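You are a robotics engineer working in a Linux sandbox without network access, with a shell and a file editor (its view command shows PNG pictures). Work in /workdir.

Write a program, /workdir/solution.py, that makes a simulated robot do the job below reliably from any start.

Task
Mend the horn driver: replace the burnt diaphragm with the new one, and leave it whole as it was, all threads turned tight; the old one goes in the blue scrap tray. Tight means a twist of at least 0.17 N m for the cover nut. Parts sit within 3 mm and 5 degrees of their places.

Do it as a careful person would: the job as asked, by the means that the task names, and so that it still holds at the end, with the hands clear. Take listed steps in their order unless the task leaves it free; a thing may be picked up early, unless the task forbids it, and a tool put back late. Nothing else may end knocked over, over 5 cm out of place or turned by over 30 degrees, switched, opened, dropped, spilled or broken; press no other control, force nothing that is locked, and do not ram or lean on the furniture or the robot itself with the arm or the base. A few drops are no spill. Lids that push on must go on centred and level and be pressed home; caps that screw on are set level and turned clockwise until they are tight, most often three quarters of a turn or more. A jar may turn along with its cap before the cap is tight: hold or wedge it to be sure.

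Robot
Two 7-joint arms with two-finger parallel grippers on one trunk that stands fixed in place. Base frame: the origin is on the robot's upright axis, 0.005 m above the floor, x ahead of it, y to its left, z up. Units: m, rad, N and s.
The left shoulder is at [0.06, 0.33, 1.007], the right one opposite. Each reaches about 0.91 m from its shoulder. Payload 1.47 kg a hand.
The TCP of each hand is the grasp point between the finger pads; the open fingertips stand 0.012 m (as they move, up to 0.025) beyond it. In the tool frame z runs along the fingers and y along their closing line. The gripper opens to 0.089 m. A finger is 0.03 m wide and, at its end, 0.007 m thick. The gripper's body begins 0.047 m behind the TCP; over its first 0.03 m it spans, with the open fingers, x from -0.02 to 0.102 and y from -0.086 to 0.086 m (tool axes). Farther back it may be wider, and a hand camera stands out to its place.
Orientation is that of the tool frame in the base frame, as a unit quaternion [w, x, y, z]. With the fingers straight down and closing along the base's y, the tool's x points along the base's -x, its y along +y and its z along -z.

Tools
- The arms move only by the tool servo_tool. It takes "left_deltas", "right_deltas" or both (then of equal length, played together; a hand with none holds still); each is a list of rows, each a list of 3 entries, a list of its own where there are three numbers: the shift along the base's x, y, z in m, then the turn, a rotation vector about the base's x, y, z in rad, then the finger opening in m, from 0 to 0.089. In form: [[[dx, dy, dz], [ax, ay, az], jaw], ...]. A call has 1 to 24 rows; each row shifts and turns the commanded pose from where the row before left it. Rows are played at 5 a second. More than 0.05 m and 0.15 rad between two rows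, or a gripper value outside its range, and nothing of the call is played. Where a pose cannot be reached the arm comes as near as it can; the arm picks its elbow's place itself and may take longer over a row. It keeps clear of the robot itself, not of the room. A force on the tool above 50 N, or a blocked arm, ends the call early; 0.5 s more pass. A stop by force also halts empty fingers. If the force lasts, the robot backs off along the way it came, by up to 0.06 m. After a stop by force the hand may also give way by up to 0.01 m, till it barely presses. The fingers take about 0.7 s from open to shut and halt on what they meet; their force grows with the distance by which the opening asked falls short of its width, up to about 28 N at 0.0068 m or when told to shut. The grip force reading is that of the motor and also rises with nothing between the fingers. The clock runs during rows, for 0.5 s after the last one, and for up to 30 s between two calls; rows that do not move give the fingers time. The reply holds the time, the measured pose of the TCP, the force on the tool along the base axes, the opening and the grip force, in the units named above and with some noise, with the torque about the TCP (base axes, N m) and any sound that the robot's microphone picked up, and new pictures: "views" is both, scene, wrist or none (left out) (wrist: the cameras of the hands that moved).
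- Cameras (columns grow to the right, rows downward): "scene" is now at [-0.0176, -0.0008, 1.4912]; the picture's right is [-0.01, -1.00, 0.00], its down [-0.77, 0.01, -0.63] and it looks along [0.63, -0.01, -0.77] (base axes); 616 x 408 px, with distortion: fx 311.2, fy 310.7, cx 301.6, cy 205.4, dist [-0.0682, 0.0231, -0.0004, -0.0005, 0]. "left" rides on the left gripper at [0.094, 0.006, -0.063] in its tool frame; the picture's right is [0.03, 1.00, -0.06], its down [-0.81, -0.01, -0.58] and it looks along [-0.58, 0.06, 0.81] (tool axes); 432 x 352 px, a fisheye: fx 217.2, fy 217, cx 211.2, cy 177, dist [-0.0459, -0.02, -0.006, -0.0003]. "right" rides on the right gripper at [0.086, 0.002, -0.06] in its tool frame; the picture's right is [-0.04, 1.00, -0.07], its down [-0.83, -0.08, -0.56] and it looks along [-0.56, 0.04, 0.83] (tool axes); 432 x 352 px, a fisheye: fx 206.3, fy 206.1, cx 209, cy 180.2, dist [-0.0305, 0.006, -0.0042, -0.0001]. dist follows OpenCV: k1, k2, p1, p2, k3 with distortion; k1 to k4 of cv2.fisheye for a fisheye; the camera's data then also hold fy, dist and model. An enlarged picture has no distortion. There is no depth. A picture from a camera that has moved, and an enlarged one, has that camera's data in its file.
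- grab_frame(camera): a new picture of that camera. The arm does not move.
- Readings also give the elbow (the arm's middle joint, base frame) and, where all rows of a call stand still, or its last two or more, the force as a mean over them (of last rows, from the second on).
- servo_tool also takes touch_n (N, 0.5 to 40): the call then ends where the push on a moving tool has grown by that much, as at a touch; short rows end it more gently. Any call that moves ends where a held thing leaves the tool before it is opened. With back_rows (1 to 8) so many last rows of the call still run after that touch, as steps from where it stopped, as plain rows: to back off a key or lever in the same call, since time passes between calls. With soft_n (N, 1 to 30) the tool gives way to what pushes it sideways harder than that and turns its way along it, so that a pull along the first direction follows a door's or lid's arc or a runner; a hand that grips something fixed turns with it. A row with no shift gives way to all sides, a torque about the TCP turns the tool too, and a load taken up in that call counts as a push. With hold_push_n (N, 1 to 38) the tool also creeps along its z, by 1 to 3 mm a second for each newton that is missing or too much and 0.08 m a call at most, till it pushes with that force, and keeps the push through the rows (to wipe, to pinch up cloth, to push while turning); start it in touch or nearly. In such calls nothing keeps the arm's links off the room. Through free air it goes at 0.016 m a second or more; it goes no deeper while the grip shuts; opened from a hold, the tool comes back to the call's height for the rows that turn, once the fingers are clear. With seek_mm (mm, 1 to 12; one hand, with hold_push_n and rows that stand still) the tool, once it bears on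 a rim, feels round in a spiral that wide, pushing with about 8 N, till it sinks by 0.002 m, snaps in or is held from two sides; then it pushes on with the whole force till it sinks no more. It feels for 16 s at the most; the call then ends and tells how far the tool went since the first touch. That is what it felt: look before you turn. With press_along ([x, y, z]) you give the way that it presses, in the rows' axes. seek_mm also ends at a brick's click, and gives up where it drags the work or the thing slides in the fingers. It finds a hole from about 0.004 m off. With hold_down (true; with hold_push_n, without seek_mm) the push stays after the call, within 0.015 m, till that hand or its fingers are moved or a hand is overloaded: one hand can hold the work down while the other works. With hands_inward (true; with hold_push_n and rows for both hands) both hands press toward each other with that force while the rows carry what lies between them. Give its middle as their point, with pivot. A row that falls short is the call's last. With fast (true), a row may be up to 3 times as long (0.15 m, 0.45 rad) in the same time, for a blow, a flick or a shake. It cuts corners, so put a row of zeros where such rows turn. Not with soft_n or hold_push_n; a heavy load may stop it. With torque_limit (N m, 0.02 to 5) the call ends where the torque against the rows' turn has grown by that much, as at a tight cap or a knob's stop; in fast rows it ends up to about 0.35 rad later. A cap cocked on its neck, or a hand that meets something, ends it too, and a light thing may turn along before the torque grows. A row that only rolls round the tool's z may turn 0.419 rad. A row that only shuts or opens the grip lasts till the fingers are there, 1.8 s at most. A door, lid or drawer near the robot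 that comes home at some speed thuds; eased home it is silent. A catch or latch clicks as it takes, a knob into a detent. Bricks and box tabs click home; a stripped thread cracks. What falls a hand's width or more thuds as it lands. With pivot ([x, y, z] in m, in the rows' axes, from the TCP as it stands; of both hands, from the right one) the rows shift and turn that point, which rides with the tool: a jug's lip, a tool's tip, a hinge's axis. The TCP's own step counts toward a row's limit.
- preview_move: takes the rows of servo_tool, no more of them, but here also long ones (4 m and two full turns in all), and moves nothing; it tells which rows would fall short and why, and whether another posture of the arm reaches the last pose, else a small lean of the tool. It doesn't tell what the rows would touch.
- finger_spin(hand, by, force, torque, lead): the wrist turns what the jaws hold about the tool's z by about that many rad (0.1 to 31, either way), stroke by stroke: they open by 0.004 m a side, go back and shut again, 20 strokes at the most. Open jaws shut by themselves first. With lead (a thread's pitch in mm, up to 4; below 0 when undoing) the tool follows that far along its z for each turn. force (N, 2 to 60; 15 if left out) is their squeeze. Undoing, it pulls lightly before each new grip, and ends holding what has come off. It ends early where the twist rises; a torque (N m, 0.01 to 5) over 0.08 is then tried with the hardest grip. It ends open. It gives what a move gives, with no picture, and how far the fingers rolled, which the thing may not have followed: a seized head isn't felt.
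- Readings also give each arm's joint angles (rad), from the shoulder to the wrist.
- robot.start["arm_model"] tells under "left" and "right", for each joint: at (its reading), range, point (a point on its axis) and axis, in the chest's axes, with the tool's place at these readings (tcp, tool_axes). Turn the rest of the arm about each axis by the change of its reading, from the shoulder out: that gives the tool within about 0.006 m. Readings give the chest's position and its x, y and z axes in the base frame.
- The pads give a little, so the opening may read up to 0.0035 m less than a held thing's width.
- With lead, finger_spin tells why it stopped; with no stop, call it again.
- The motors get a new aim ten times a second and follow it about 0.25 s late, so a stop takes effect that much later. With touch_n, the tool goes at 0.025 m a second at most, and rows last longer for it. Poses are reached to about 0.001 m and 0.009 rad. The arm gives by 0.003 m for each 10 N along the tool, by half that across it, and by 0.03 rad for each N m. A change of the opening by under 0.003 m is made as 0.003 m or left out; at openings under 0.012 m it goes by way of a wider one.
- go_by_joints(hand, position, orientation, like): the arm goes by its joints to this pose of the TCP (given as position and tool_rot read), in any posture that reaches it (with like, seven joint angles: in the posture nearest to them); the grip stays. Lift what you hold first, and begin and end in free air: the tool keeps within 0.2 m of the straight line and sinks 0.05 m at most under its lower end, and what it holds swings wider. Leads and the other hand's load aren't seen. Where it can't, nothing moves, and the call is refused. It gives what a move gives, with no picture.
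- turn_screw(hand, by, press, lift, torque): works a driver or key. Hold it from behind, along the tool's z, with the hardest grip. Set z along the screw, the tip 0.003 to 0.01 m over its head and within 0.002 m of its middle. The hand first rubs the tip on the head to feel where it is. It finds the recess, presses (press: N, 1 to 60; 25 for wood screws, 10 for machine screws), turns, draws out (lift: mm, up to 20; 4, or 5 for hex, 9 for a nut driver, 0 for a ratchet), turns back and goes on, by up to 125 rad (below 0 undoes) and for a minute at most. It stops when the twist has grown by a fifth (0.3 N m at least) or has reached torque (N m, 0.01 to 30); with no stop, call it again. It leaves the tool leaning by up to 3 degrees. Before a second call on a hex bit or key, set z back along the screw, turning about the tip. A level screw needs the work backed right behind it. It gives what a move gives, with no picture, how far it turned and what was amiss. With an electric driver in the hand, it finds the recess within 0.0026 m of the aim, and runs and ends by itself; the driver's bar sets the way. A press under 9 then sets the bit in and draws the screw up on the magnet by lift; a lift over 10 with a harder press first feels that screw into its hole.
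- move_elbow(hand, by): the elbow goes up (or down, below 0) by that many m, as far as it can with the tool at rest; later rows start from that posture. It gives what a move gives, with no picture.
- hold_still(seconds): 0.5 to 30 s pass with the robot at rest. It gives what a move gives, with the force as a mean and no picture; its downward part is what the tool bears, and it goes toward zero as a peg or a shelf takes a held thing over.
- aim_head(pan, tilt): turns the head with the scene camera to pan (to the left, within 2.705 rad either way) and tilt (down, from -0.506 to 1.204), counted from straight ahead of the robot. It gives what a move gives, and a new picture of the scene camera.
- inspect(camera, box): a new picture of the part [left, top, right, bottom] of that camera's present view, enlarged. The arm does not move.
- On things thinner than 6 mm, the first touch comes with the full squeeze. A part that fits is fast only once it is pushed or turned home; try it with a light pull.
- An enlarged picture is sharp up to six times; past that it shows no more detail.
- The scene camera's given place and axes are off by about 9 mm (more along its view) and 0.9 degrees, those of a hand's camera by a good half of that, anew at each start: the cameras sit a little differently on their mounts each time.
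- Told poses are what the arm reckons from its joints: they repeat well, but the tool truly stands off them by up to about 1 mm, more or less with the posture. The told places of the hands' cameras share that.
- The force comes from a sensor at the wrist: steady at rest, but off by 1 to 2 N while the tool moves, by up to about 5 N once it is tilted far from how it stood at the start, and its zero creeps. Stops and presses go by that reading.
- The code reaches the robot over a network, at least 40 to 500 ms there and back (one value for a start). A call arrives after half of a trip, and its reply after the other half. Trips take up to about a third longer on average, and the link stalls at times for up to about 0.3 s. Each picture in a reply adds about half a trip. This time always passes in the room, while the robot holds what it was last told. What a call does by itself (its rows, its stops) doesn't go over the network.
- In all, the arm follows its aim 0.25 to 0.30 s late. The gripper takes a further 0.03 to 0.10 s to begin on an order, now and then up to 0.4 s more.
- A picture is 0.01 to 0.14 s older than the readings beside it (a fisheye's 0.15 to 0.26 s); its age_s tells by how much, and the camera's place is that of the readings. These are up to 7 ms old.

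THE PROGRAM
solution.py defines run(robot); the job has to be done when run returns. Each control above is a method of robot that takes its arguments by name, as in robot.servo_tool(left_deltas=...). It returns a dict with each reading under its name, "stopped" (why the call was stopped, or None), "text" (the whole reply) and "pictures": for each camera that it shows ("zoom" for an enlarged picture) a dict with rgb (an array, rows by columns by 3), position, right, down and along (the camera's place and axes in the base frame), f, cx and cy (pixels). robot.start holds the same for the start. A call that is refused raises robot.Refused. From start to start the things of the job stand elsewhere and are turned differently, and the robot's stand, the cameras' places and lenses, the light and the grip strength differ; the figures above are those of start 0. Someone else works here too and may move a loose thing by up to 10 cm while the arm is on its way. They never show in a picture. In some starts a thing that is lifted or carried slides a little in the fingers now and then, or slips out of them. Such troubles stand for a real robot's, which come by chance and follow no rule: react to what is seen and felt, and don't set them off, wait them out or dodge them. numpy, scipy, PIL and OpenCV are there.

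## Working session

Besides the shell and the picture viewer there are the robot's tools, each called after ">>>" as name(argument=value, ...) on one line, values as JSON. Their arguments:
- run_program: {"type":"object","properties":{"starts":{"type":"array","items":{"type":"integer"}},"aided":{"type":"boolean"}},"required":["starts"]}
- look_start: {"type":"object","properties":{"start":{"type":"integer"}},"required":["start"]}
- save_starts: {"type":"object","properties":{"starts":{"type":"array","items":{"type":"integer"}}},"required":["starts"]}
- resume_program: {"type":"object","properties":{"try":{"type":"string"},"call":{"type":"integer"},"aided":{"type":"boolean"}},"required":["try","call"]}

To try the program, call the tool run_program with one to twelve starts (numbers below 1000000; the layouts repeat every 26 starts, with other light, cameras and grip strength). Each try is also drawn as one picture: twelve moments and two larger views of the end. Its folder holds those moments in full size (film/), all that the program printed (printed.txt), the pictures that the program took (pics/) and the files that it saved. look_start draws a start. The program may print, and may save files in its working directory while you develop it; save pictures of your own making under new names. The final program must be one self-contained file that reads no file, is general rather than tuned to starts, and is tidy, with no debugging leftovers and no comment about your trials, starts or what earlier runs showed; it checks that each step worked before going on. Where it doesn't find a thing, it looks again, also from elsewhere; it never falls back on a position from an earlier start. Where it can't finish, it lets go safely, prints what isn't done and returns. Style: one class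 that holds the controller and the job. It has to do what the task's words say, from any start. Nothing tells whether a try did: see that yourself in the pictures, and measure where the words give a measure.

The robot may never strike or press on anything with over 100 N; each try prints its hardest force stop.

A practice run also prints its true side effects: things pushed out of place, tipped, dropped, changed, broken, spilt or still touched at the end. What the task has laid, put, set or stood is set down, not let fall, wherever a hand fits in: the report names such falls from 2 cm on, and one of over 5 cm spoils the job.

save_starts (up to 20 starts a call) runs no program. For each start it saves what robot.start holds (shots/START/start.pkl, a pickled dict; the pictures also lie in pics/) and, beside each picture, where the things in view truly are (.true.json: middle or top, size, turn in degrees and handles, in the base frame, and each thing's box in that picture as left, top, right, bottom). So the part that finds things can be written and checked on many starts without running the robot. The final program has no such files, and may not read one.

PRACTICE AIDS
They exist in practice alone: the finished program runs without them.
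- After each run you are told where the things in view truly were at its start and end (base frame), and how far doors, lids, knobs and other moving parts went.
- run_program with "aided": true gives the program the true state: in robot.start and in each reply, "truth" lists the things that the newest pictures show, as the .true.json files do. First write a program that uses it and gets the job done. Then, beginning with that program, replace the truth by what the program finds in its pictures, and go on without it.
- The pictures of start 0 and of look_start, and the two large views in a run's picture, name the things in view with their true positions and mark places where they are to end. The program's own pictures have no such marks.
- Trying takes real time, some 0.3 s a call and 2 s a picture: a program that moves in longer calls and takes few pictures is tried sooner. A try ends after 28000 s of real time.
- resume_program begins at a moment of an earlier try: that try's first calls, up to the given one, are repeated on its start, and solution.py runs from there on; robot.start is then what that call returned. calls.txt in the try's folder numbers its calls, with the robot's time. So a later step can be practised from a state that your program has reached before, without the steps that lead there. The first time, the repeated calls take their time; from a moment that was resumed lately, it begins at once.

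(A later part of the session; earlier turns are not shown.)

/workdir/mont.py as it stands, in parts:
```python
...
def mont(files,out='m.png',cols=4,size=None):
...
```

```bash
cd /workdir; for d in runs/011*; do echo $d; grep -E "TRUTH.*(ring|burnt|magnet|throat|new dia)" $d/log.txt | sed "s/.*'name': //; s/'centre': //; s/'size': //; s/'foot_top_z': //" | uniq;  grep -E "TRUTH.*(nut)" $d/log.txt | head -1 | cut -c20-; done; sed 's/ q \[.*, \([-0-9.]*\)\] stop/ j7 \1/' runs/011_start4/log.txt | grep -v TRUTH | sed -n 9,19p
```

```text
runs/011_start1
'horn driver magnet', [0.718, 0.341, 0.791], [0.128, 0.128, 0.078], 'yaw': -91.0, 'tilt': 0, [0.752, 0.83]}
'new diaphragm', [0.756, 0.23, 0.76], [0.052, 0.052, 0.014], 'yaw': 172.0, 'tilt': 0, [0.753, 0.767]}
'throat cover', [0.717, 0.341, 0.825], [0.128, 0.127, 0.025], 'yaw': -91.0, 'tilt': 0, [0.813, 0.838]}
'horn driver magnet', [0.702, 0.342, 0.792], [0.128, 0.128, 0.078], 'yaw': -89.0, 'tilt': 0, [0.752, 0.831]}
'horn driver magnet', [0.702, 0.342, 0.791], [0.128, 0.128, 0.078], 'yaw': -89.0, 'tilt': 0, [0.752, 0.83]}
'burnt diaphragm', [0.703, 0.342, 0.804], [0.052, 0.052, 0.014], 'yaw': -89.0, 'tilt': 0, [0.797, 0.812]}
cover nut', 'centre': [0.77, 0.341, 0.827], 'size': [0.021, 0.021, 0.016], 'yaw': -91.0, 'tilt': 0, 'foot_top_z': [0.819, 0.835]}
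runs/011_start10
'horn driver magnet', [0.711, 0.058, 0.792], [0.127, 0.127, 0.077], 'yaw': -96.0, 'tilt': 0, [0.754, 0.831]}
'new diaphragm', [0.627, -0.153, 0.761], [0.052, 0.052, 0.014], 'yaw': -9.0, 'tilt': 0, [0.753, 0.768]}
'throat cover', [0.711, 0.058, 0.826], [0.127, 0.126, 0.025], 'yaw': -96.0, 'tilt': 0, [0.813, 0.838]}
'horn driver magnet', [0.69, 0.063, 0.792], [0.127, 0.127, 0.077], 'yaw': -96.0, 'tilt': 0, [0.754, 0.831]}
'burnt diaphragm', [0.691, 0.063, 0.805], [0.052, 0.052, 0.014], 'yaw': -96.0, 'tilt': 0, [0.798, 0.812]}
cover nut', 'centre': [0.763, 0.052, 0.828], 'size': [0.021, 0.021, 0.016], 'yaw': -4.0, 'tilt': 0, 'foot_top_z': [0.82, 0.837]}
runs/011_start11
'horn driver magnet', [0.628, 0.26, 0.803], [0.13, 0.13, 0.079], 'yaw': -41.0, 'tilt': 0, [0.764, 0.843]}
'new diaphragm', [0.73, -0.055, 0.771], [0.053, 0.053, 0.015], 'yaw': 40.0, 'tilt': 0, [0.764, 0.778]}
'throat cover', [0.628, 0.26, 0.838], [0.129, 0.129, 0.026], 'yaw': -41.0, 'tilt': 0, [0.825, 0.851]}
'horn driver magnet', [0.611, 0.262, 0.803], [0.13, 0.13, 0.079], 'yaw': -39.0, 'tilt': 0, [0.764, 0.843]}
cover nut', 'centre': [0.663, 0.3, 0.839], 'size': [0.022, 0.022, 0.017], 'yaw': -41.0, 'tilt': 0, 'foot_top_z': [0.831, 0.848]}
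runs/011_start28
'horn driver magnet', [0.648, 0.218, 0.792], [0.123, 0.123, 0.075], 'yaw': -121.0, 'tilt': 0, [0.755, 0.83]}
'new diaphragm', [0.598, 0.066, 0.762], [0.05, 0.05, 0.014], 'yaw': 151.0, 'tilt': 0, [0.755, 0.769]}
'throat cover', [0.647, 0.218, 0.825], [0.123, 0.123, 0.024], 'yaw': -121.0, 'tilt': 0, [0.813, 0.837]}
'horn driver magnet', [0.63, 0.219, 0.792], [0.123, 0.123, 0.075], 'yaw': -123.0, 'tilt': 0, [0.755, 0.83]}
cover nut', 'centre': [0.691, 0.191, 0.827], 'size': [0.021, 0.021, 0.016], 'yaw': -121.0, 'tilt': 0, 'foot_top_z': [0.819, 0.834]}
runs/011_start38
'horn driver magnet', [0.602, 0.329, 0.806], [0.128, 0.128, 0.078], 'yaw': -124.0, 'tilt': 0, [0.767, 0.845]}
'new diaphragm', [0.633, 0.128, 0.774], [0.052, 0.052, 0.014], 'yaw': -37.0, 'tilt': 0, [0.767, 0.781]}
'throat cover', [0.602, 0.329, 0.84], [0.128, 0.127, 0.025], 'yaw': -124.0, 'tilt': 0, [0.827, 0.853]}
'horn driver magnet', [0.588, 0.329, 0.806], [0.128, 0.128, 0.078], 'yaw': -126.0, 'tilt': 0, [0.767, 0.845]}
cover nut', 'centre': [0.646, 0.3, 0.841], 'size': [0.021, 0.021, 0.016], 'yaw': -124.0, 'tilt': 0, 'foot_top_z': [0.833, 0.85]}
runs/011_start4
'horn driver magnet', [0.652, 0.103, 0.809], [0.132, 0.132, 0.08], 'yaw': -103.0, 'tilt': 0, [0.769, 0.849]}
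'new diaphragm', [0.58, 0.021, 0.777], [0.054, 0.054, 0.015], 'yaw': -4.0, 'tilt': 0, [0.769, 0.784]}
'throat cover', [0.652, 0.104, 0.844], [0.131, 0.131, 0.026], 'yaw': -103.0, 'tilt': 0, [0.831, 0.857]}
'horn driver magnet', [0.637, 0.102, 0.809], [0.132, 0.132, 0.08], 'yaw': -111.0, 'tilt': 0, [0.769, 0.849]}
cover nut', 'centre': [0.704, 0.092, 0.847], 'size': [0.022, 0.022, 0.017], 'yaw': 139.0, 'tilt': 0, 'foot_top_z': [0.839, 0.856]}
runs/011_start5
'horn driver magnet', [0.659, 0.04, 0.798], [0.126, 0.126, 0.077], 'yaw': -78.0, 'tilt': 0, [0.76, 0.837]}
'new diaphragm', [0.645, -0.096, 0.767], [0.052, 0.052, 0.014], 'yaw': 175.0, 'tilt': 0, [0.76, 0.774]}
'throat cover', [0.659, 0.04, 0.832], [0.126, 0.125, 0.025], 'yaw': -78.0, 'tilt': 0, [0.819, 0.844]}
'horn driver magnet', [0.659, 0.04, 0.798], [0.126, 0.126, 0.077], 'yaw': -78.0, 'tilt': 0, [0.76, 0.837]}
cover nut', 'centre': [0.709, 0.051, 0.834], 'size': [0.021, 0.021, 0.016], 'yaw': 94.0, 'tilt': 0, 'foot_top_z': [0.826, 0.843]}
runs/011_start7
'horn driver magnet', [0.673, 0.178, 0.791], [0.128, 0.128, 0.078], 'yaw': -140.0, 'tilt': 0, [0.752, 0.83]}
'new diaphragm', [0.614, -0.095, 0.759], [0.052, 0.052, 0.014], 'yaw': -84.0, 'tilt': 0, [0.752, 0.766]}
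'throat cover', [0.673, 0.179, 0.825], [0.128, 0.127, 0.025], 'yaw': -140.0, 'tilt': 0, [0.812, 0.837]}
'horn driver magnet', [0.656, 0.18, 0.791], [0.128, 0.128, 0.078], 'yaw': -139.0, 'tilt': 0, [0.752, 0.83]}
cover nut', 'centre': [0.707, 0.138, 0.827], 'size': [0.021, 0.021, 0.016], 'yaw': -110.0, 'tilt': 0, 'foot_top_z': [0.819, 0.835]}
move [0.6517 0.1037 0.924 ] t 35.5 p [0.6519, 0.1042, 0.9242] F [0.2, -0.2, 0.0] M [0.02, 0.04, 0.0] w 0.0499 g 0.1 j7 -1.182 None
move [0.6517 0.1037 0.867 ] t 37.2 p [0.6513, 0.1039, 0.8671] F [0.0, -0.2, 0.1] M [0.03, 0.0, 0.0] w 0.0499 g 0.0 j7 -1.143 None
move [0.6517 0.1037 0.867 ] t 39.0 p [0.6518, 0.1037, 0.8674] F [1.6, -0.6, 0.0] M [0.03, -0.01, 0.02] w 0.0341 g 24.4 j7 -1.143 None
move [0.6517 0.1037 0.869 ] t 40.5 p [0.6518, 0.1037, 0.8675] F [0.9, -0.7, -4.6] M [0.0, -0.06, 0.01] w 0.0341 g 23.8 j7 -1.143 None
move [0.6517 0.1037 0.871 ] t 42.0 p [0.6517, 0.1036, 0.8678] F [0.3, -1.1, -10.1] M [0.0, -0.08, 0.05] w 0.0341 g 24.0 j7 -1.141 None
move [0.6517 0.1037 0.873 ] t 43.6 p [0.6517, 0.1035, 0.868] F [-0.2, -1.1, -13.6] M [0.01, -0.05, 0.06] w 0.0341 g 23.8 j7 -1.143 None
move [0.6517 0.1037 0.875 ] t 45.1 p [0.6519, 0.1036, 0.869] F [0.1, -0.9, -16.1] M [-0.02, 0.0, 0.13] w 0.0341 g 23.9 j7 -1.141 None
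move [0.6317 0.1037 0.875 ] t 47.4 p [0.6369, 0.1032, 0.876] F [9.7, -3.6, -11.0] M [-0.04, -0.12, 0.02] w 0.0329 g 23.8 j7 -1.112 None
move [0.6317 0.1037 0.867 ] t 50.4 p [0.6371, 0.1032, 0.8756] F [4.2, -0.1, 1.0] M [0.1, 0.12, 0.0] w 0.0329 g 23.3 j7 -1.114 None
move [0.6317 0.1037 0.867 ] t 52.2 p [0.6374, 0.1032, 0.8759] F [-0.3, -0.1, 0.2] M [0.02, -0.04, 0.0] w 0.0496 g 0.1 j7 -1.115 None
move [0.6317 0.1037 0.947 ] t 53.6 p [0.6319, 0.1041, 0.9467] F [0.1, 0.2, -0.3] M [-0.01, 0.01, -0.01] w 0.0496 g 0.1 j7 -1.171 None
```

```bash
cd /workdir && ls && cat base.py && cat kin.py && cat mont.py && ls runs/011_start1 && sed -n '/^def run/,$p' solution.py
```

```text
armdata.py
base.py
kin.py
m.png
mont.py
pics
runs
shots
show.sh
solution.py
start0
t.py
tab.py
import numpy as np, cv2, pickle, json
from scipy.spatial.transform import Rotation as Rot

def down(yaw=0.0, pitch=0.0):
    """fingers down, yaw about z; pitch>0 swings the fingers toward the camera side"""
    return Rot.from_rotvec([0,0,yaw])*Rot.from_rotvec([0,np.pi+pitch,0])

Z=[0,0,0]
class C:
    def __init__(s, robot):
        s.r=robot; s.last=robot.start; s.jaw={h:robot.start.get(h+'_width',0.089) for h in('left','right')}; s.n=0; s.cmd={}
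        s.truth=robot.start.get('truth')
    def call(s,name,quiet=False,**k):
        o=getattr(s.r,name)(**k)
        if 'left_position' in o or 'right_position' in o: s.last={**s.last,**o}
        if o.get('truth'): s.truth=o['truth']
        if not quiet: print('>>',name,{a:b for a,b in k.items() if 'deltas' not in a},'\n',o['text'])
        return o
    def pos(s,h): return np.array(s.last[h+'_position'])
    def rot(s,h):
        w,x,y,z=s.last[h+'_tool_rot']; return Rot.from_quat([x,y,z,w])
    def brief(s,h,tag=''):
        L=s.last
        print(tag,'t',L['clock'],'p',L[h+'_position'],'F',L[h+'_contact_force'],'M',L[h+'_moment'],'w',L[h+'_width'],'g',L[h+'_gripper_force'],'q',L[h+'_joint angles'],'stop',L['stopped'])
    def aim(s,h):
        if h not in s.cmd: s.cmd[h]=(s.pos(h),s.rot(h))
        return s.cmd[h]
    def rows(s,h,rows,tag='',**k):
        D=np.diff(np.round(np.cumsum([Z]+[r[0] for r in rows],0),4),axis=0); A=np.diff(np.round(np.cumsum([Z]+[r[1] for r in rows],0),3),axis=0)
        rows=[[d,a,r[2]] for d,a,r in zip(D,A,rows)]
        for i in range(0,len(rows),24):
            part=[[[float(v) for v in d],[float(v) for v in a],float(min(j,0.089))] for d,a,j in rows[i:i+24]]
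            p,R=s.aim(h)
            o=s.call('servo_tool',quiet=True,**{h+'_deltas':part},**k)
            s.jaw[h]=part[-1][2]
            for d,a,j in part: p=p+d; R=Rot.from_rotvec(a)*R
            if o['stopped'] or 'hold_push_n' in k or 'soft_n' in k:
                if o['stopped'] and "row's line" in o['stopped'] and 'touch_n' in k:
                    u=p-s.cmd[h][0]; u/=np.linalg.norm(u); s.cmd[h]=(p+u*(u@(s.pos(h)-p)),R)
                else: del s.cmd[h]
                break
            s.cmd[h]=(p,R)
        s.brief(h,tag)
        extra=[l for l in o['text'].split('\n') if not l.startswith(('left','right','chest','head','clock','stopped'))]
        if extra: print('    ',extra)
        return o
    def move(s,h,p=None,R=None,jaw=None,step=0.04,turn=0.14,still=0,**k):
        p0,R0=s.aim(h)
        p=p0 if p is None else np.array(p,float); R=R0 if R is None else R
        if jaw is not None: s.jaw[h]=jaw
        d=p-p0; a=(R*R0.inv()).as_rotvec()
        n=max(1,int(np.ceil(max(np.linalg.norm(d)/step,np.linalg.norm(a)/turn))))
        return s.rows(h,[[d/n,a/n,s.jaw[h]]]*n+[[Z,Z,s.jaw[h]]]*still,'move %s'%np.round(p,4),**k)
    def by(s,h,d,**k): return s.move(h,s.aim(h)[0]+d,**k)
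    def tell(s,*names):
        for t in s.truth:
            if any(n in t['name'] for n in names) and 'centre' in t: print('   TRUTH',t)
    def save(s,pic,name):
        s.n+=1
        pickle.dump(dict(pic=pic,truth=s.truth,last={k:v for k,v in s.last.items() if k not in('pictures','arm_model')}),open(f'p{s.n:02d}_{name}.pkl','wb'))
    def grab(s,cam,name=''):
        o=s.call('grab_frame',quiet=True,camera=cam); p=o['pictures'][cam]; s.save(p,cam+name); return p
    def zoom(s,cam,pic,P,size,name=''):
        uv=project(pic,np.array([P]))[0]; r=size/2/np.linalg.norm(np.array(P)-pic['position'])*pic['f']
        H,W=pic['rgb'].shape[:2]
        box=[int(max(0,uv[0]-r)),int(max(0,uv[1]-r)),int(min(W,uv[0]+r)),int(min(H,uv[1]+r))]
        o=s.call('inspect',quiet=True,camera=cam,box=box); p=o['pictures']['zoom']; s.save(p,'zoom'+name)
        return p
    def thing(s,name,i=0):
        return [t for t in s.truth if t['name']==name and 'centre' in t][i]

def project(pic,P):
    A=np.array([pic['right'],pic['down'],pic['along']])
    q=(np.asarray(P,float)-pic['position'])@A.T
    x,y=q[...,0]/q[...,2],q[...,1]/q[...,2]
    d=pic.get('dist')
    if d is not None and pic.get('model')=='fisheye':
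        r=np.hypot(q[...,0],q[...,1])+1e-12; t=np.arctan2(r,q[...,2])
        td=t*(1+d[0]*t**2+d[1]*t**4+d[2]*t**6+d[3]*t**8); x,y=q[...,0]/r*td,q[...,1]/r*td
    elif d is not None:
        r2=x*x+y*y; k=1+d[0]*r2+d[1]*r2**2+d[4]*r2**3
        x,y=x*k+2*d[2]*x*y+d[3]*(r2+2*x*x),y*k+d[2]*(r2+2*y*y)+2*d[3]*x*y
    return np.stack([pic['cx']+pic['f']*x,pic['cy']+pic.get('fy',pic['f'])*y],-1)

def goj(c,h,p,R):
    A=Arm(ARM if 'arm_model' not in c.r.start else c.r.start,h); q,e=A.ik(np.array(p,float),R)
    x,y,z,w=R.as_quat()
    o=c.call('go_by_joints',quiet=True,hand=h,position=[float(v) for v in p],orientation=[w,x,y,z],like=[float(v) for v in q])
    c.brief(h,'goj'); return o

def zoom2(c,cam,base,P,rad,name='',zs=(0,)):
    """base: a picture dict with the present camera pose"""
    A=np.array([base['right'],base['down'],base['along']])
    t=np.linspace(0,2*np.pi,24); pts=np.vstack([np.array(P)+np.c_[rad*np.cos(t),rad*np.sin(t),0*t+z] for z in zs])
    q=(pts-base['position'])@A.T; q=q[:,:2]/q[:,2:]
    (x0,y0),(x1,y1)=q.min(0),q.max(0)
    uv=project(base,base['position']+np.array([[x0,y0,1],[x1,y0,1],[x1,y1,1],[x0,y1,1]])@A)
    H,W=base['rgb'].shape[:2]
    box=[int(max(0,uv[0,0],uv[3,0])),int(max(0,uv[0,1],uv[1,1])),int(min(W,uv[1,0]+1,uv[2,0]+1)),int(min(H,uv[2,1]+1,uv[3,1]+1))]
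    o=c.call('inspect',quiet=True,camera=cam,box=box); p=o['pictures']['zoom']; c.save(p,name); return p
def present(c,h):
    st=c.r.start; p=st['pictures'][h]; w,x,y,z=st[h+'_tool_rot']; D=c.rot(h)*Rot.from_quat([x,y,z,w]).inv()
    return {**p,'position':c.pos(h)+D.apply(p['position']-st[h+'_position']),**{k:D.apply(p[k]) for k in('right','down','along')}}
import numpy as np
from scipy.spatial.transform import Rotation as Rot
from scipy.optimize import least_squares
class Arm:
    def __init__(s,start,h):
        m=start['arm_model'][h]
        s.at=np.array(m['at']); s.range=np.array(m['range']); s.point=np.array(m['point']); s.axis=np.array(m['axis'])
        s.axis/=np.linalg.norm(s.axis,axis=1)[:,None]
        s.tcp=np.array(m['tcp']); s.tool=np.array(m['tool_axes']).T
        s.cp=np.array(start['chest position']); s.cR=np.array(start['chest axes']).T
        s.shoulder=s.cp+s.cR@s.point[0]
    def fk(s,q):
        R=np.eye(3);t=np.zeros(3)
        Ms=Rot.from_rotvec(s.axis*(np.asarray(q)-s.at)[:,None]).as_matrix()
        for M,p in zip(Ms,s.point):
            t=t+R@(p-M@p); R=R@M
        return s.cp+s.cR@(R@s.tcp+t), s.cR@R@s.tool
    def ik(s,p,R):
        d=np.asarray(p)-s.shoulder; a=np.arctan2(d[1],d[0]); sg=np.sign(s.axis[0][2])
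        x=R.as_matrix()[:,0]; roll=(np.arctan2(x[1],x[0])-a+np.pi)%(2*np.pi)-np.pi
        q0=np.array([sg*a,0.5,0,1.4,0,1.3,np.clip(-sg*roll,-3,3)])
        def f(q):
            P,M=s.fk(q)
            return np.r_[(P-p)*10,(Rot.from_matrix(M)*R.inv()).as_rotvec(),0.01*q[2]]
        r=least_squares(f,q0,bounds=s.range.T)
        return r.x,np.linalg.norm(r.fun[:6])
import sys,cv2,numpy as np
def mont(files,out='m.png',cols=4,size=None):
    ims=[cv2.imread(f) if isinstance(f,str) else f for f in files]
    if size: ims=[cv2.resize(i,None,fx=size/max(i.shape[:2]),fy=size/max(i.shape[:2]),interpolation=cv2.INTER_CUBIC) for i in ims]
    H=max(i.shape[0] for i in ims);W=max(i.shape[1] for i in ims)
    rows=(len(ims)+cols-1)//cols
    M=np.zeros((rows*H,min(cols,len(ims))*W,3),np.uint8)
    for k,i in enumerate(ims):
        if i.ndim==2: i=cv2.cvtColor(i,cv2.COLOR_GRAY2BGR)
        M[k//cols*H:k//cols*H+i.shape[0],k%cols*W:k%cols*W+i.shape[1]]=i
        if isinstance(files[k],str): cv2.putText(M,files[k].split('/')[-1],(k%cols*W+3,k//cols*H+12),0,0.4,(0,255,255),1)
    cv2.imwrite(out,M)
if __name__=='__main__':
    mont(sys.argv[3:],cols=int(sys.argv[1]),size=int(sys.argv[2]) or None)
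calls.txt
film
film.png
log.txt
p01_scene.pkl
p02_wide.pkl
p03_wide.pkl
p04_scene.pkl
p05_cal.pkl
p06_cal.pkl
p07_cal.pkl
p08_cal.pkl
p09_cal.pkl
p10_left.pkl
p11_side.pkl
p12_dia.pkl
p13_tray.pkl
pics
printed.txt
solution.py
def run(robot):
    import sys; sys.stdout=open('log.txt','w',buffering=1)
    c=C(robot); h='left'
    goj(c,'right',[0.36,-0.56,1.08],down(np.pi/2))
    goj(c,'left',[0.36,0.58,1.08],down(-np.pi/2))
    o=c.call('aim_head',quiet=True,pan=0.1,tilt=0.8); sc=o['pictures']['scene']; c.save(sc,'scene')
    for box in ([120,110,380,285],[240,110,500,285]):
        o=c.call('inspect',quiet=True,camera='scene',box=box); c.save(o['pictures']['zoom'],'wide')
    c.grab('scene')
    m=np.array(c.thing('throat cover')['centre']); top=c.thing('throat cover')['foot_top_z'][1]
    nuts=[np.array(c.thing('cover nut',i)['centre']) for i in range(3)]
    d=np.array(c.thing('new diaphragm')['centre']); tr=np.array([t['top'] for t in c.truth if 'top' in t and 'tray' in t['name']][0])
    c.tell('')
    m[:2]=np.mean(nuts,0)[:2]
    def clamp(p,h,r=0.69):
        s=np.array([0.06,0.33 if h=='left' else -0.33]); v=p[:2]-s; n=np.linalg.norm(v)
        return np.r_[s+v*min(1,r/n),p[2]],np.arctan2(v[1],v[0])
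    p,a=clamp(m,h)
    c.move(h,p+[0,0,0.16],down(a+np.pi+2.0))
    for roll,z in[(2.0,0.16),(2.0,0.065),(0,0.065),(-2.0,0.065),(-2.0,0.16)]:
        c.move(h,p+[0,0,z],down(a+np.pi+roll),still=2)
        zoom2(c,h,present(c,h),m+[0,0,0.01],0.072,'cal',zs=(0,-0.016))
    if np.hypot(m[0]-0.06,m[1]-0.33)<0.71:
        c.move(h,m+[0,0,0.08],down(a+np.pi-1.57),jaw=0.05)
        c.move(h,[m[0],m[1],top+0.01],still=2)
        c.move(h,jaw=0,still=2)
        for i in range(4): c.by(h,[0,0,0.002],still=2)
        c.by(h,[-0.02,0,0],step=0.005,still=2)
        c.grab(h); c.tell('magnet')
        c.by(h,[0,0,-0.008],step=0.002,still=2)
        c.move(h,jaw=0.05); c.by(h,[0,0,0.08])
    c.move(h,m+[-0.07,0.08,0.06],down(a+np.pi+1.0))
    c.move(h,m+[-0.07,0.08,0.03],down(a+np.pi+2.3,-0.45),still=2)
    zoom2(c,h,present(c,h),m+[0,0,-0.02],0.07,'side',zs=(-0.02,0.03)); c.tell('ring','burnt','magnet')
    for P,name in[(d,'dia'),(tr,'tray')]:
        g='left' if P[1]>0 else 'right'
        if g!=h:
            c.by(h,[0,0,0.1]); c.move(h,[0.36,0.56*(1 if h=='left' else -1),1.08],down(np.pi)); h=g
        else: c.by(h,[0,0,0.06])
        p,a=clamp(P,h)
        c.move(h,p+[0,0,0.14],down(a+np.pi+(1 if h=='left' else -1)*1.3),still=2)
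        zoom2(c,h,present(c,h),P,0.1,name)
```

```bash
cd /workdir && ls runs/011_start1/pics && cat runs/011_start1/log.txt | cut -c1-420 | head -70; python3 mont.py 3 640 $(ls runs/011_start1/pics/*.png | head -13)
```

```text
000_left.json
000_left.png
000_right.json
000_right.png
000_scene.json
000_scene.png
004_scene.json
004_scene.png
005_zoom.json
005_zoom.png
006_zoom.json
006_zoom.png
007_scene.json
007_scene.png
011_zoom.json
011_zoom.png
013_zoom.json
013_zoom.png
016_zoom.json
016_zoom.png
019_zoom.json
019_zoom.png
021_zoom.json
021_zoom.png
033_left.json
033_left.png
041_zoom.json
041_zoom.png
045_zoom.json
045_zoom.png
048_zoom.json
048_zoom.png
goj t 4.7 p [0.3603, -0.5599, 1.0805] F [0.2, 0.2, -0.2] M [-0.03, 0.03, 0.0] w 0.0887 g 0.0 q [-0.621, -0.339, -0.028, 2.056, -0.005, 1.426, 0.923] stop None
goj t 9.5 p [0.3596, 0.5804, 1.0802] F [0.1, -0.4, -0.3] M [0.05, 0.01, 0.0] w 0.0887 g 0.1 q [-0.661, -0.295, -0.028, 2.018, -0.01, 1.422, 0.881] stop None
   TRUTH {'name': 'horn driver magnet', 'centre': [0.718, 0.341, 0.791], 'size': [0.128, 0.128, 0.078], 'yaw': -91.0, 'tilt': 0, 'foot_top_z': [0.752, 0.83]}
   TRUTH {'name': 'new diaphragm', 'centre': [0.756, 0.23, 0.76], 'size': [0.052, 0.052, 0.014], 'yaw': 172.0, 'tilt': 0, 'foot_top_z': [0.753, 0.767]}
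   TRUTH {'name': 'throat cover', 'centre': [0.717, 0.341, 0.825], 'size': [0.128, 0.127, 0.025], 'yaw': -91.0, 'tilt': 0, 'foot_top_z': [0.813, 0.838]}
   TRUTH {'name': 'cover nut', 'centre': [0.77, 0.341, 0.827], 'size': [0.021, 0.021, 0.016], 'yaw': -91.0, 'tilt': 0, 'foot_top_z': [0.819, 0.835]}
   TRUTH {'name': 'cover nut', 'centre': [0.692, 0.387, 0.827], 'size': [0.021, 0.021, 0.016], 'yaw': -91.0, 'tilt': 0, 'foot_top_z': [0.819, 0.835]}
   TRUTH {'name': 'cover nut', 'centre': [0.691, 0.297, 0.827], 'size': [0.021, 0.021, 0.016], 'yaw': 77.0, 'tilt': 0, 'foot_top_z': [0.819, 0.836]}
move [0.7177 0.3417 0.985 ] t 17.4 p [0.7179, 0.3413, 0.9846] F [-0.1, 0.0, 0.4] M [0.0, -0.01, 0.01] w 0.0887 g 0.0 q [-0.166, 0.733, 0.279, 0.963, -0.185, 1.464, 2.086] stop None
move [0.7177 0.3417 0.985 ] t 19.0 p [0.7178, 0.3414, 0.9845] F [0.0, 0.0, 0.2] M [0.0, 0.0, 0.01] w 0.0887 g 0.2 q [-0.166, 0.731, 0.279, 0.965, -0.183, 1.463, 2.086] stop None
move [0.7177 0.3417 0.89  ] t 21.8 p [0.7178, 0.3421, 0.8893] F [0.2, -0.1, -0.1] M [0.01, 0.03, 0.01] w 0.0887 g 0.1 q [-0.182, 0.744, 0.255, 1.218, -0.182, 1.199, 2.096] stop None
move [0.7177 0.3417 0.89  ] t 27.0 p [0.7179, 0.3419, 0.8894] F [0.5, -0.1, 0.4] M [0.02, 0.08, 0.01] w 0.0887 g 0.1 q [-0.393, 0.817, 0.613, 1.203, -0.456, 1.253, 0.225] stop None
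move [0.7177 0.3417 0.89  ] t 32.1 p [0.7174, 0.3417, 0.89] F [0.2, 0.1, -0.1] M [-0.02, 0.03, 0.01] w 0.0887 g 0.0 q [-0.529, 0.925, 0.901, 1.178, -0.7, 1.342, -1.667] stop None
move [0.7177 0.3417 0.985 ] t 34.9 p [0.7179, 0.3417, 0.9848] F [0.1, -0.1, -0.5] M [0.01, 0.02, 0.0] w 0.0887 g 0.1 q [-0.443, 0.888, 0.93, 0.923, -0.675, 1.583, -1.726] stop None
move [0.7177 0.3417 0.905 ] t 37.5 p [0.7181, 0.3413, 0.9048] F [0.2, -0.3, 0.7] M [0.05, 0.02, 0.0] w 0.05 g 0.2 q [-0.494, 0.89, 0.845, 1.15, -0.642, 1.358, -1.265] stop None
move [0.7177 0.3417 0.848 ] t 39.3 p [0.7183, 0.3418, 0.8476] F [-0.1, -0.1, -0.3] M [0.01, -0.01, 0.0] w 0.05 g 0.0 q [-0.522, 0.956, 0.848, 1.23, -0.707, 1.25, -1.229] stop None
move [0.7177 0.3417 0.848 ] t 41.3 p [0.7179, 0.3417, 0.8478] F [-2.4, 0.0, 0.4] M [0.04, -0.07, -0.18] w 0.032 g 27.9 q [-0.522, 0.956, 0.848, 1.232, -0.707, 1.251, -1.232] stop None
move [0.7177 0.3417 0.85  ] t 43.0 p [0.7179, 0.3417, 0.8478] F [0.5, -0.1, -4.2] M [-0.02, -0.05, -0.17] w 0.032 g 28.1 q [-0.524, 0.955, 0.85, 1.234, -0.707, 1.25, -1.234] stop None
move [0.7177 0.3417 0.852 ] t 44.6 p [0.7179, 0.3417, 0.8478] F [1.0, -0.4, -9.9] M [0.0, -0.06, -0.17] w 0.032 g 27.9 q [-0.524, 0.955, 0.848, 1.234, -0.707, 1.25, -1.234] stop None
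move [0.7177 0.3417 0.854 ] t 46.2 p [0.7179, 0.3417, 0.8479] F [1.0, -0.6, -15.1] M [0.02, -0.01, -0.2] w 0.032 g 27.9 q [-0.524, 0.955, 0.848, 1.234, -0.705, 1.251, -1.236] stop None
move [0.7177 0.3417 0.856 ] t 47.8 p [0.7177, 0.342, 0.8498] F [0.9, 0.2, -15.5] M [0.0, 0.03, -0.27] w 0.032 g 27.7 q [-0.524, 0.953, 0.85, 1.232, -0.703, 1.255, -1.239] stop None
move [0.6977 0.3417 0.856 ] t 50.3 p [0.7021, 0.3427, 0.8537] F [9.5, 0.0, -12.8] M [0.04, -0.06, 0.0] w 0.032 g 28.4 q [-0.585, 0.888, 0.869, 1.354, -0.695, 1.203, -1.208] stop None
   TRUTH {'name': 'horn driver magnet', 'centre': [0.702, 0.342, 0.792], 'size': [0.128, 0.128, 0.078], 'yaw': -89.0, 'tilt': 0, 'foot_top_z': [0.752, 0.831]}
move [0.6977 0.3417 0.848 ] t 53.4 p [0.7022, 0.3426, 0.8535] F [2.0, 1.5, 0.3] M [0.1, 0.23, -0.03] w 0.032 g 27.8 q [-0.583, 0.89, 0.866, 1.353, -0.695, 1.203, -1.208] stop None
move [0.6977 0.3417 0.848 ] t 54.9 p [0.6981, 0.3418, 0.8478] F [0.0, -0.1, 0.1] M [0.02, 0.01, 0.01] w 0.0495 g 0.0 q [-0.581, 0.894, 0.864, 1.358, -0.691, 1.206, -1.206] stop None
move [0.6977 0.3417 0.928 ] t 56.3 p [0.6974, 0.3408, 0.9273] F [0.1, -0.6, -1.1] M [0.08, 0.0, 0.0] w 0.0495 g 0.0 q [-0.562, 0.808, 0.892, 1.248, -0.614, 1.367, -1.255] stop None
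move [0.6477 0.4217 0.885 ] t 61.1 p [0.6477, 0.4205, 0.8847] F [0.4, -0.1, 0.0] M [0.01, 0.06, 0.01] w 0.0495 g 0.0 q [-0.557, 0.545, 0.501, 1.613, -0.286, 1.056, 1.044] stop None
move [0.6477 0.4217 0.855 ] t 64.5 p [0.6478, 0.4223, 0.8549] F [0.2, -0.8, 0.4] M [0.14, 0.05, 0.03] w 0.0495 g 0.1 q [-0.691, 0.469, 0.48, 1.915, 0.326, 0.618, 1.792] stop None
   TRUTH {'name': 'horn driver magnet', 'centre': [0.702, 0.342, 0.791], 'size': [0.128, 0.128, 0.078], 'yaw': -89.0, 'tilt': 0, 'foot_top_z': [0.752, 0.83]}
   TRUTH {'name': 'burnt diaphragm', 'centre': [0.703, 0.342, 0.804], 'size': [0.052, 0.052, 0.014], 'yaw': -89.0, 'tilt': 0, 'foot_top_z': [0.797, 0.812]}
move [0.6477 0.4217 0.915 ] t 66.8 p [0.6479, 0.4215, 0.9151] F [0.4, -1.1, 0.8] M [0.18, 0.1, 0.02] w 0.0495 g 0.1 q [-0.693, 0.367, 0.475, 1.866, 0.339, 0.757, 1.833] stop None
move [0.743  0.2319 0.9   ] t 70.1 p [0.743, 0.2313, 0.8995] F [-0.1, 0.1, 0.0] M [-0.02, -0.01, 0.0] w 0.0495 g 0.0 q [-0.058, 0.939, 0.435, 0.887, -0.358, 1.374, 1.442] stop None
move [0.743  0.2319 0.96  ] t 72.3 p [0.7433, 0.2312, 0.9596] F [0.3, -0.4, -0.6] M [0.05, 0.06, 0.0] w 0.0495 g 0.0 q [0.012, 0.988, 0.412, 0.607, -0.344, 1.581, 1.401] stop None
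move [0.711  0.1013 0.897 ] t 74.5 p [0.7114, 0.1015, 0.8966] F [0.1, 0.1, -0.2] M [-0.01, 0.02, 0.01] w 0.0495 g 0.1 q [0.112, 0.953, 0.483, 0.885, -0.393, 1.375, 1.45] stop None
```

View /workdir/m.png

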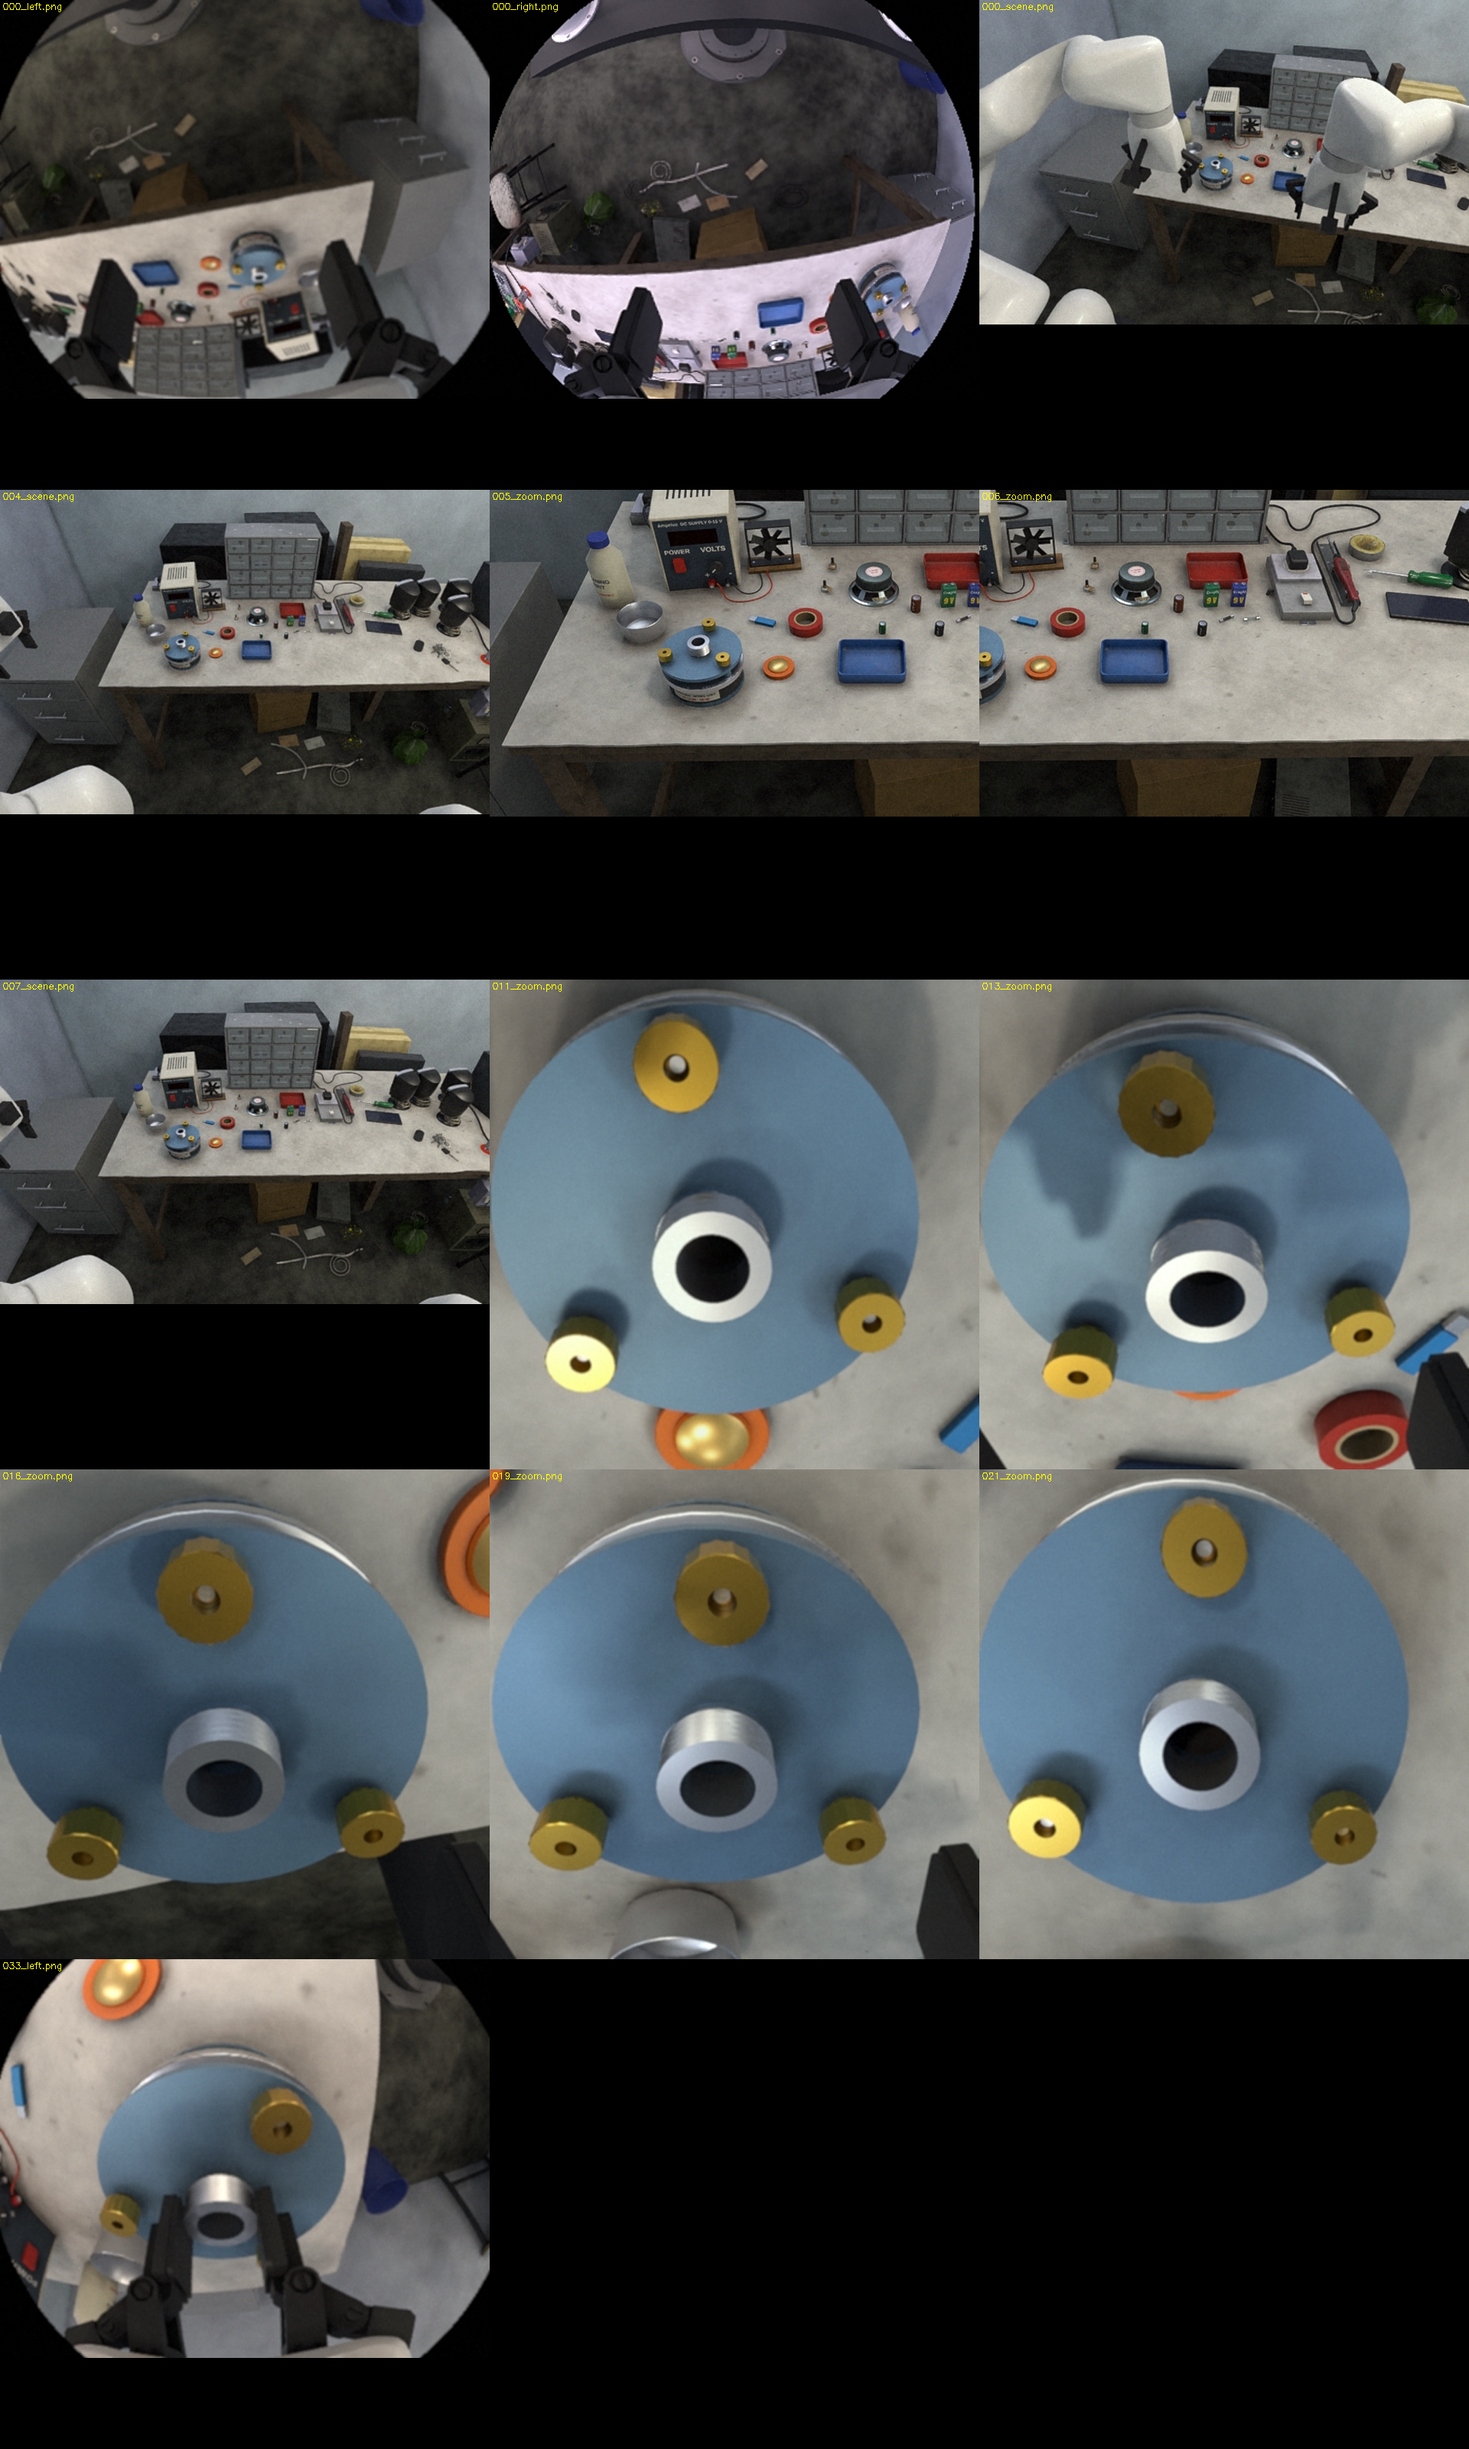

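```bash
cd /workdir && cat > pk.py <<'E'
import sys,pickle,cv2,glob
from mont import mont
fs=[f for a in sys.argv[3:] for f in sorted(glob.glob(a))]
ims=[]
for f in fs:
    i=pickle.load(open(f,'rb'))['pic']['rgb'][...,::-1].copy(); cv2.putText(i,f[5:],(3,20),0,0.7,(0,255,255),2); ims.append(i)
mont(ims,cols=int(sys.argv[1]),size=int(sys.argv[2]) or None)
E
python3 pk.py 4 400 'runs/011_*/*side.pkl' 'runs/011_*/*dia.pkl' 'runs/011_*/*tray.pkl'
```

```text
(no output)
```

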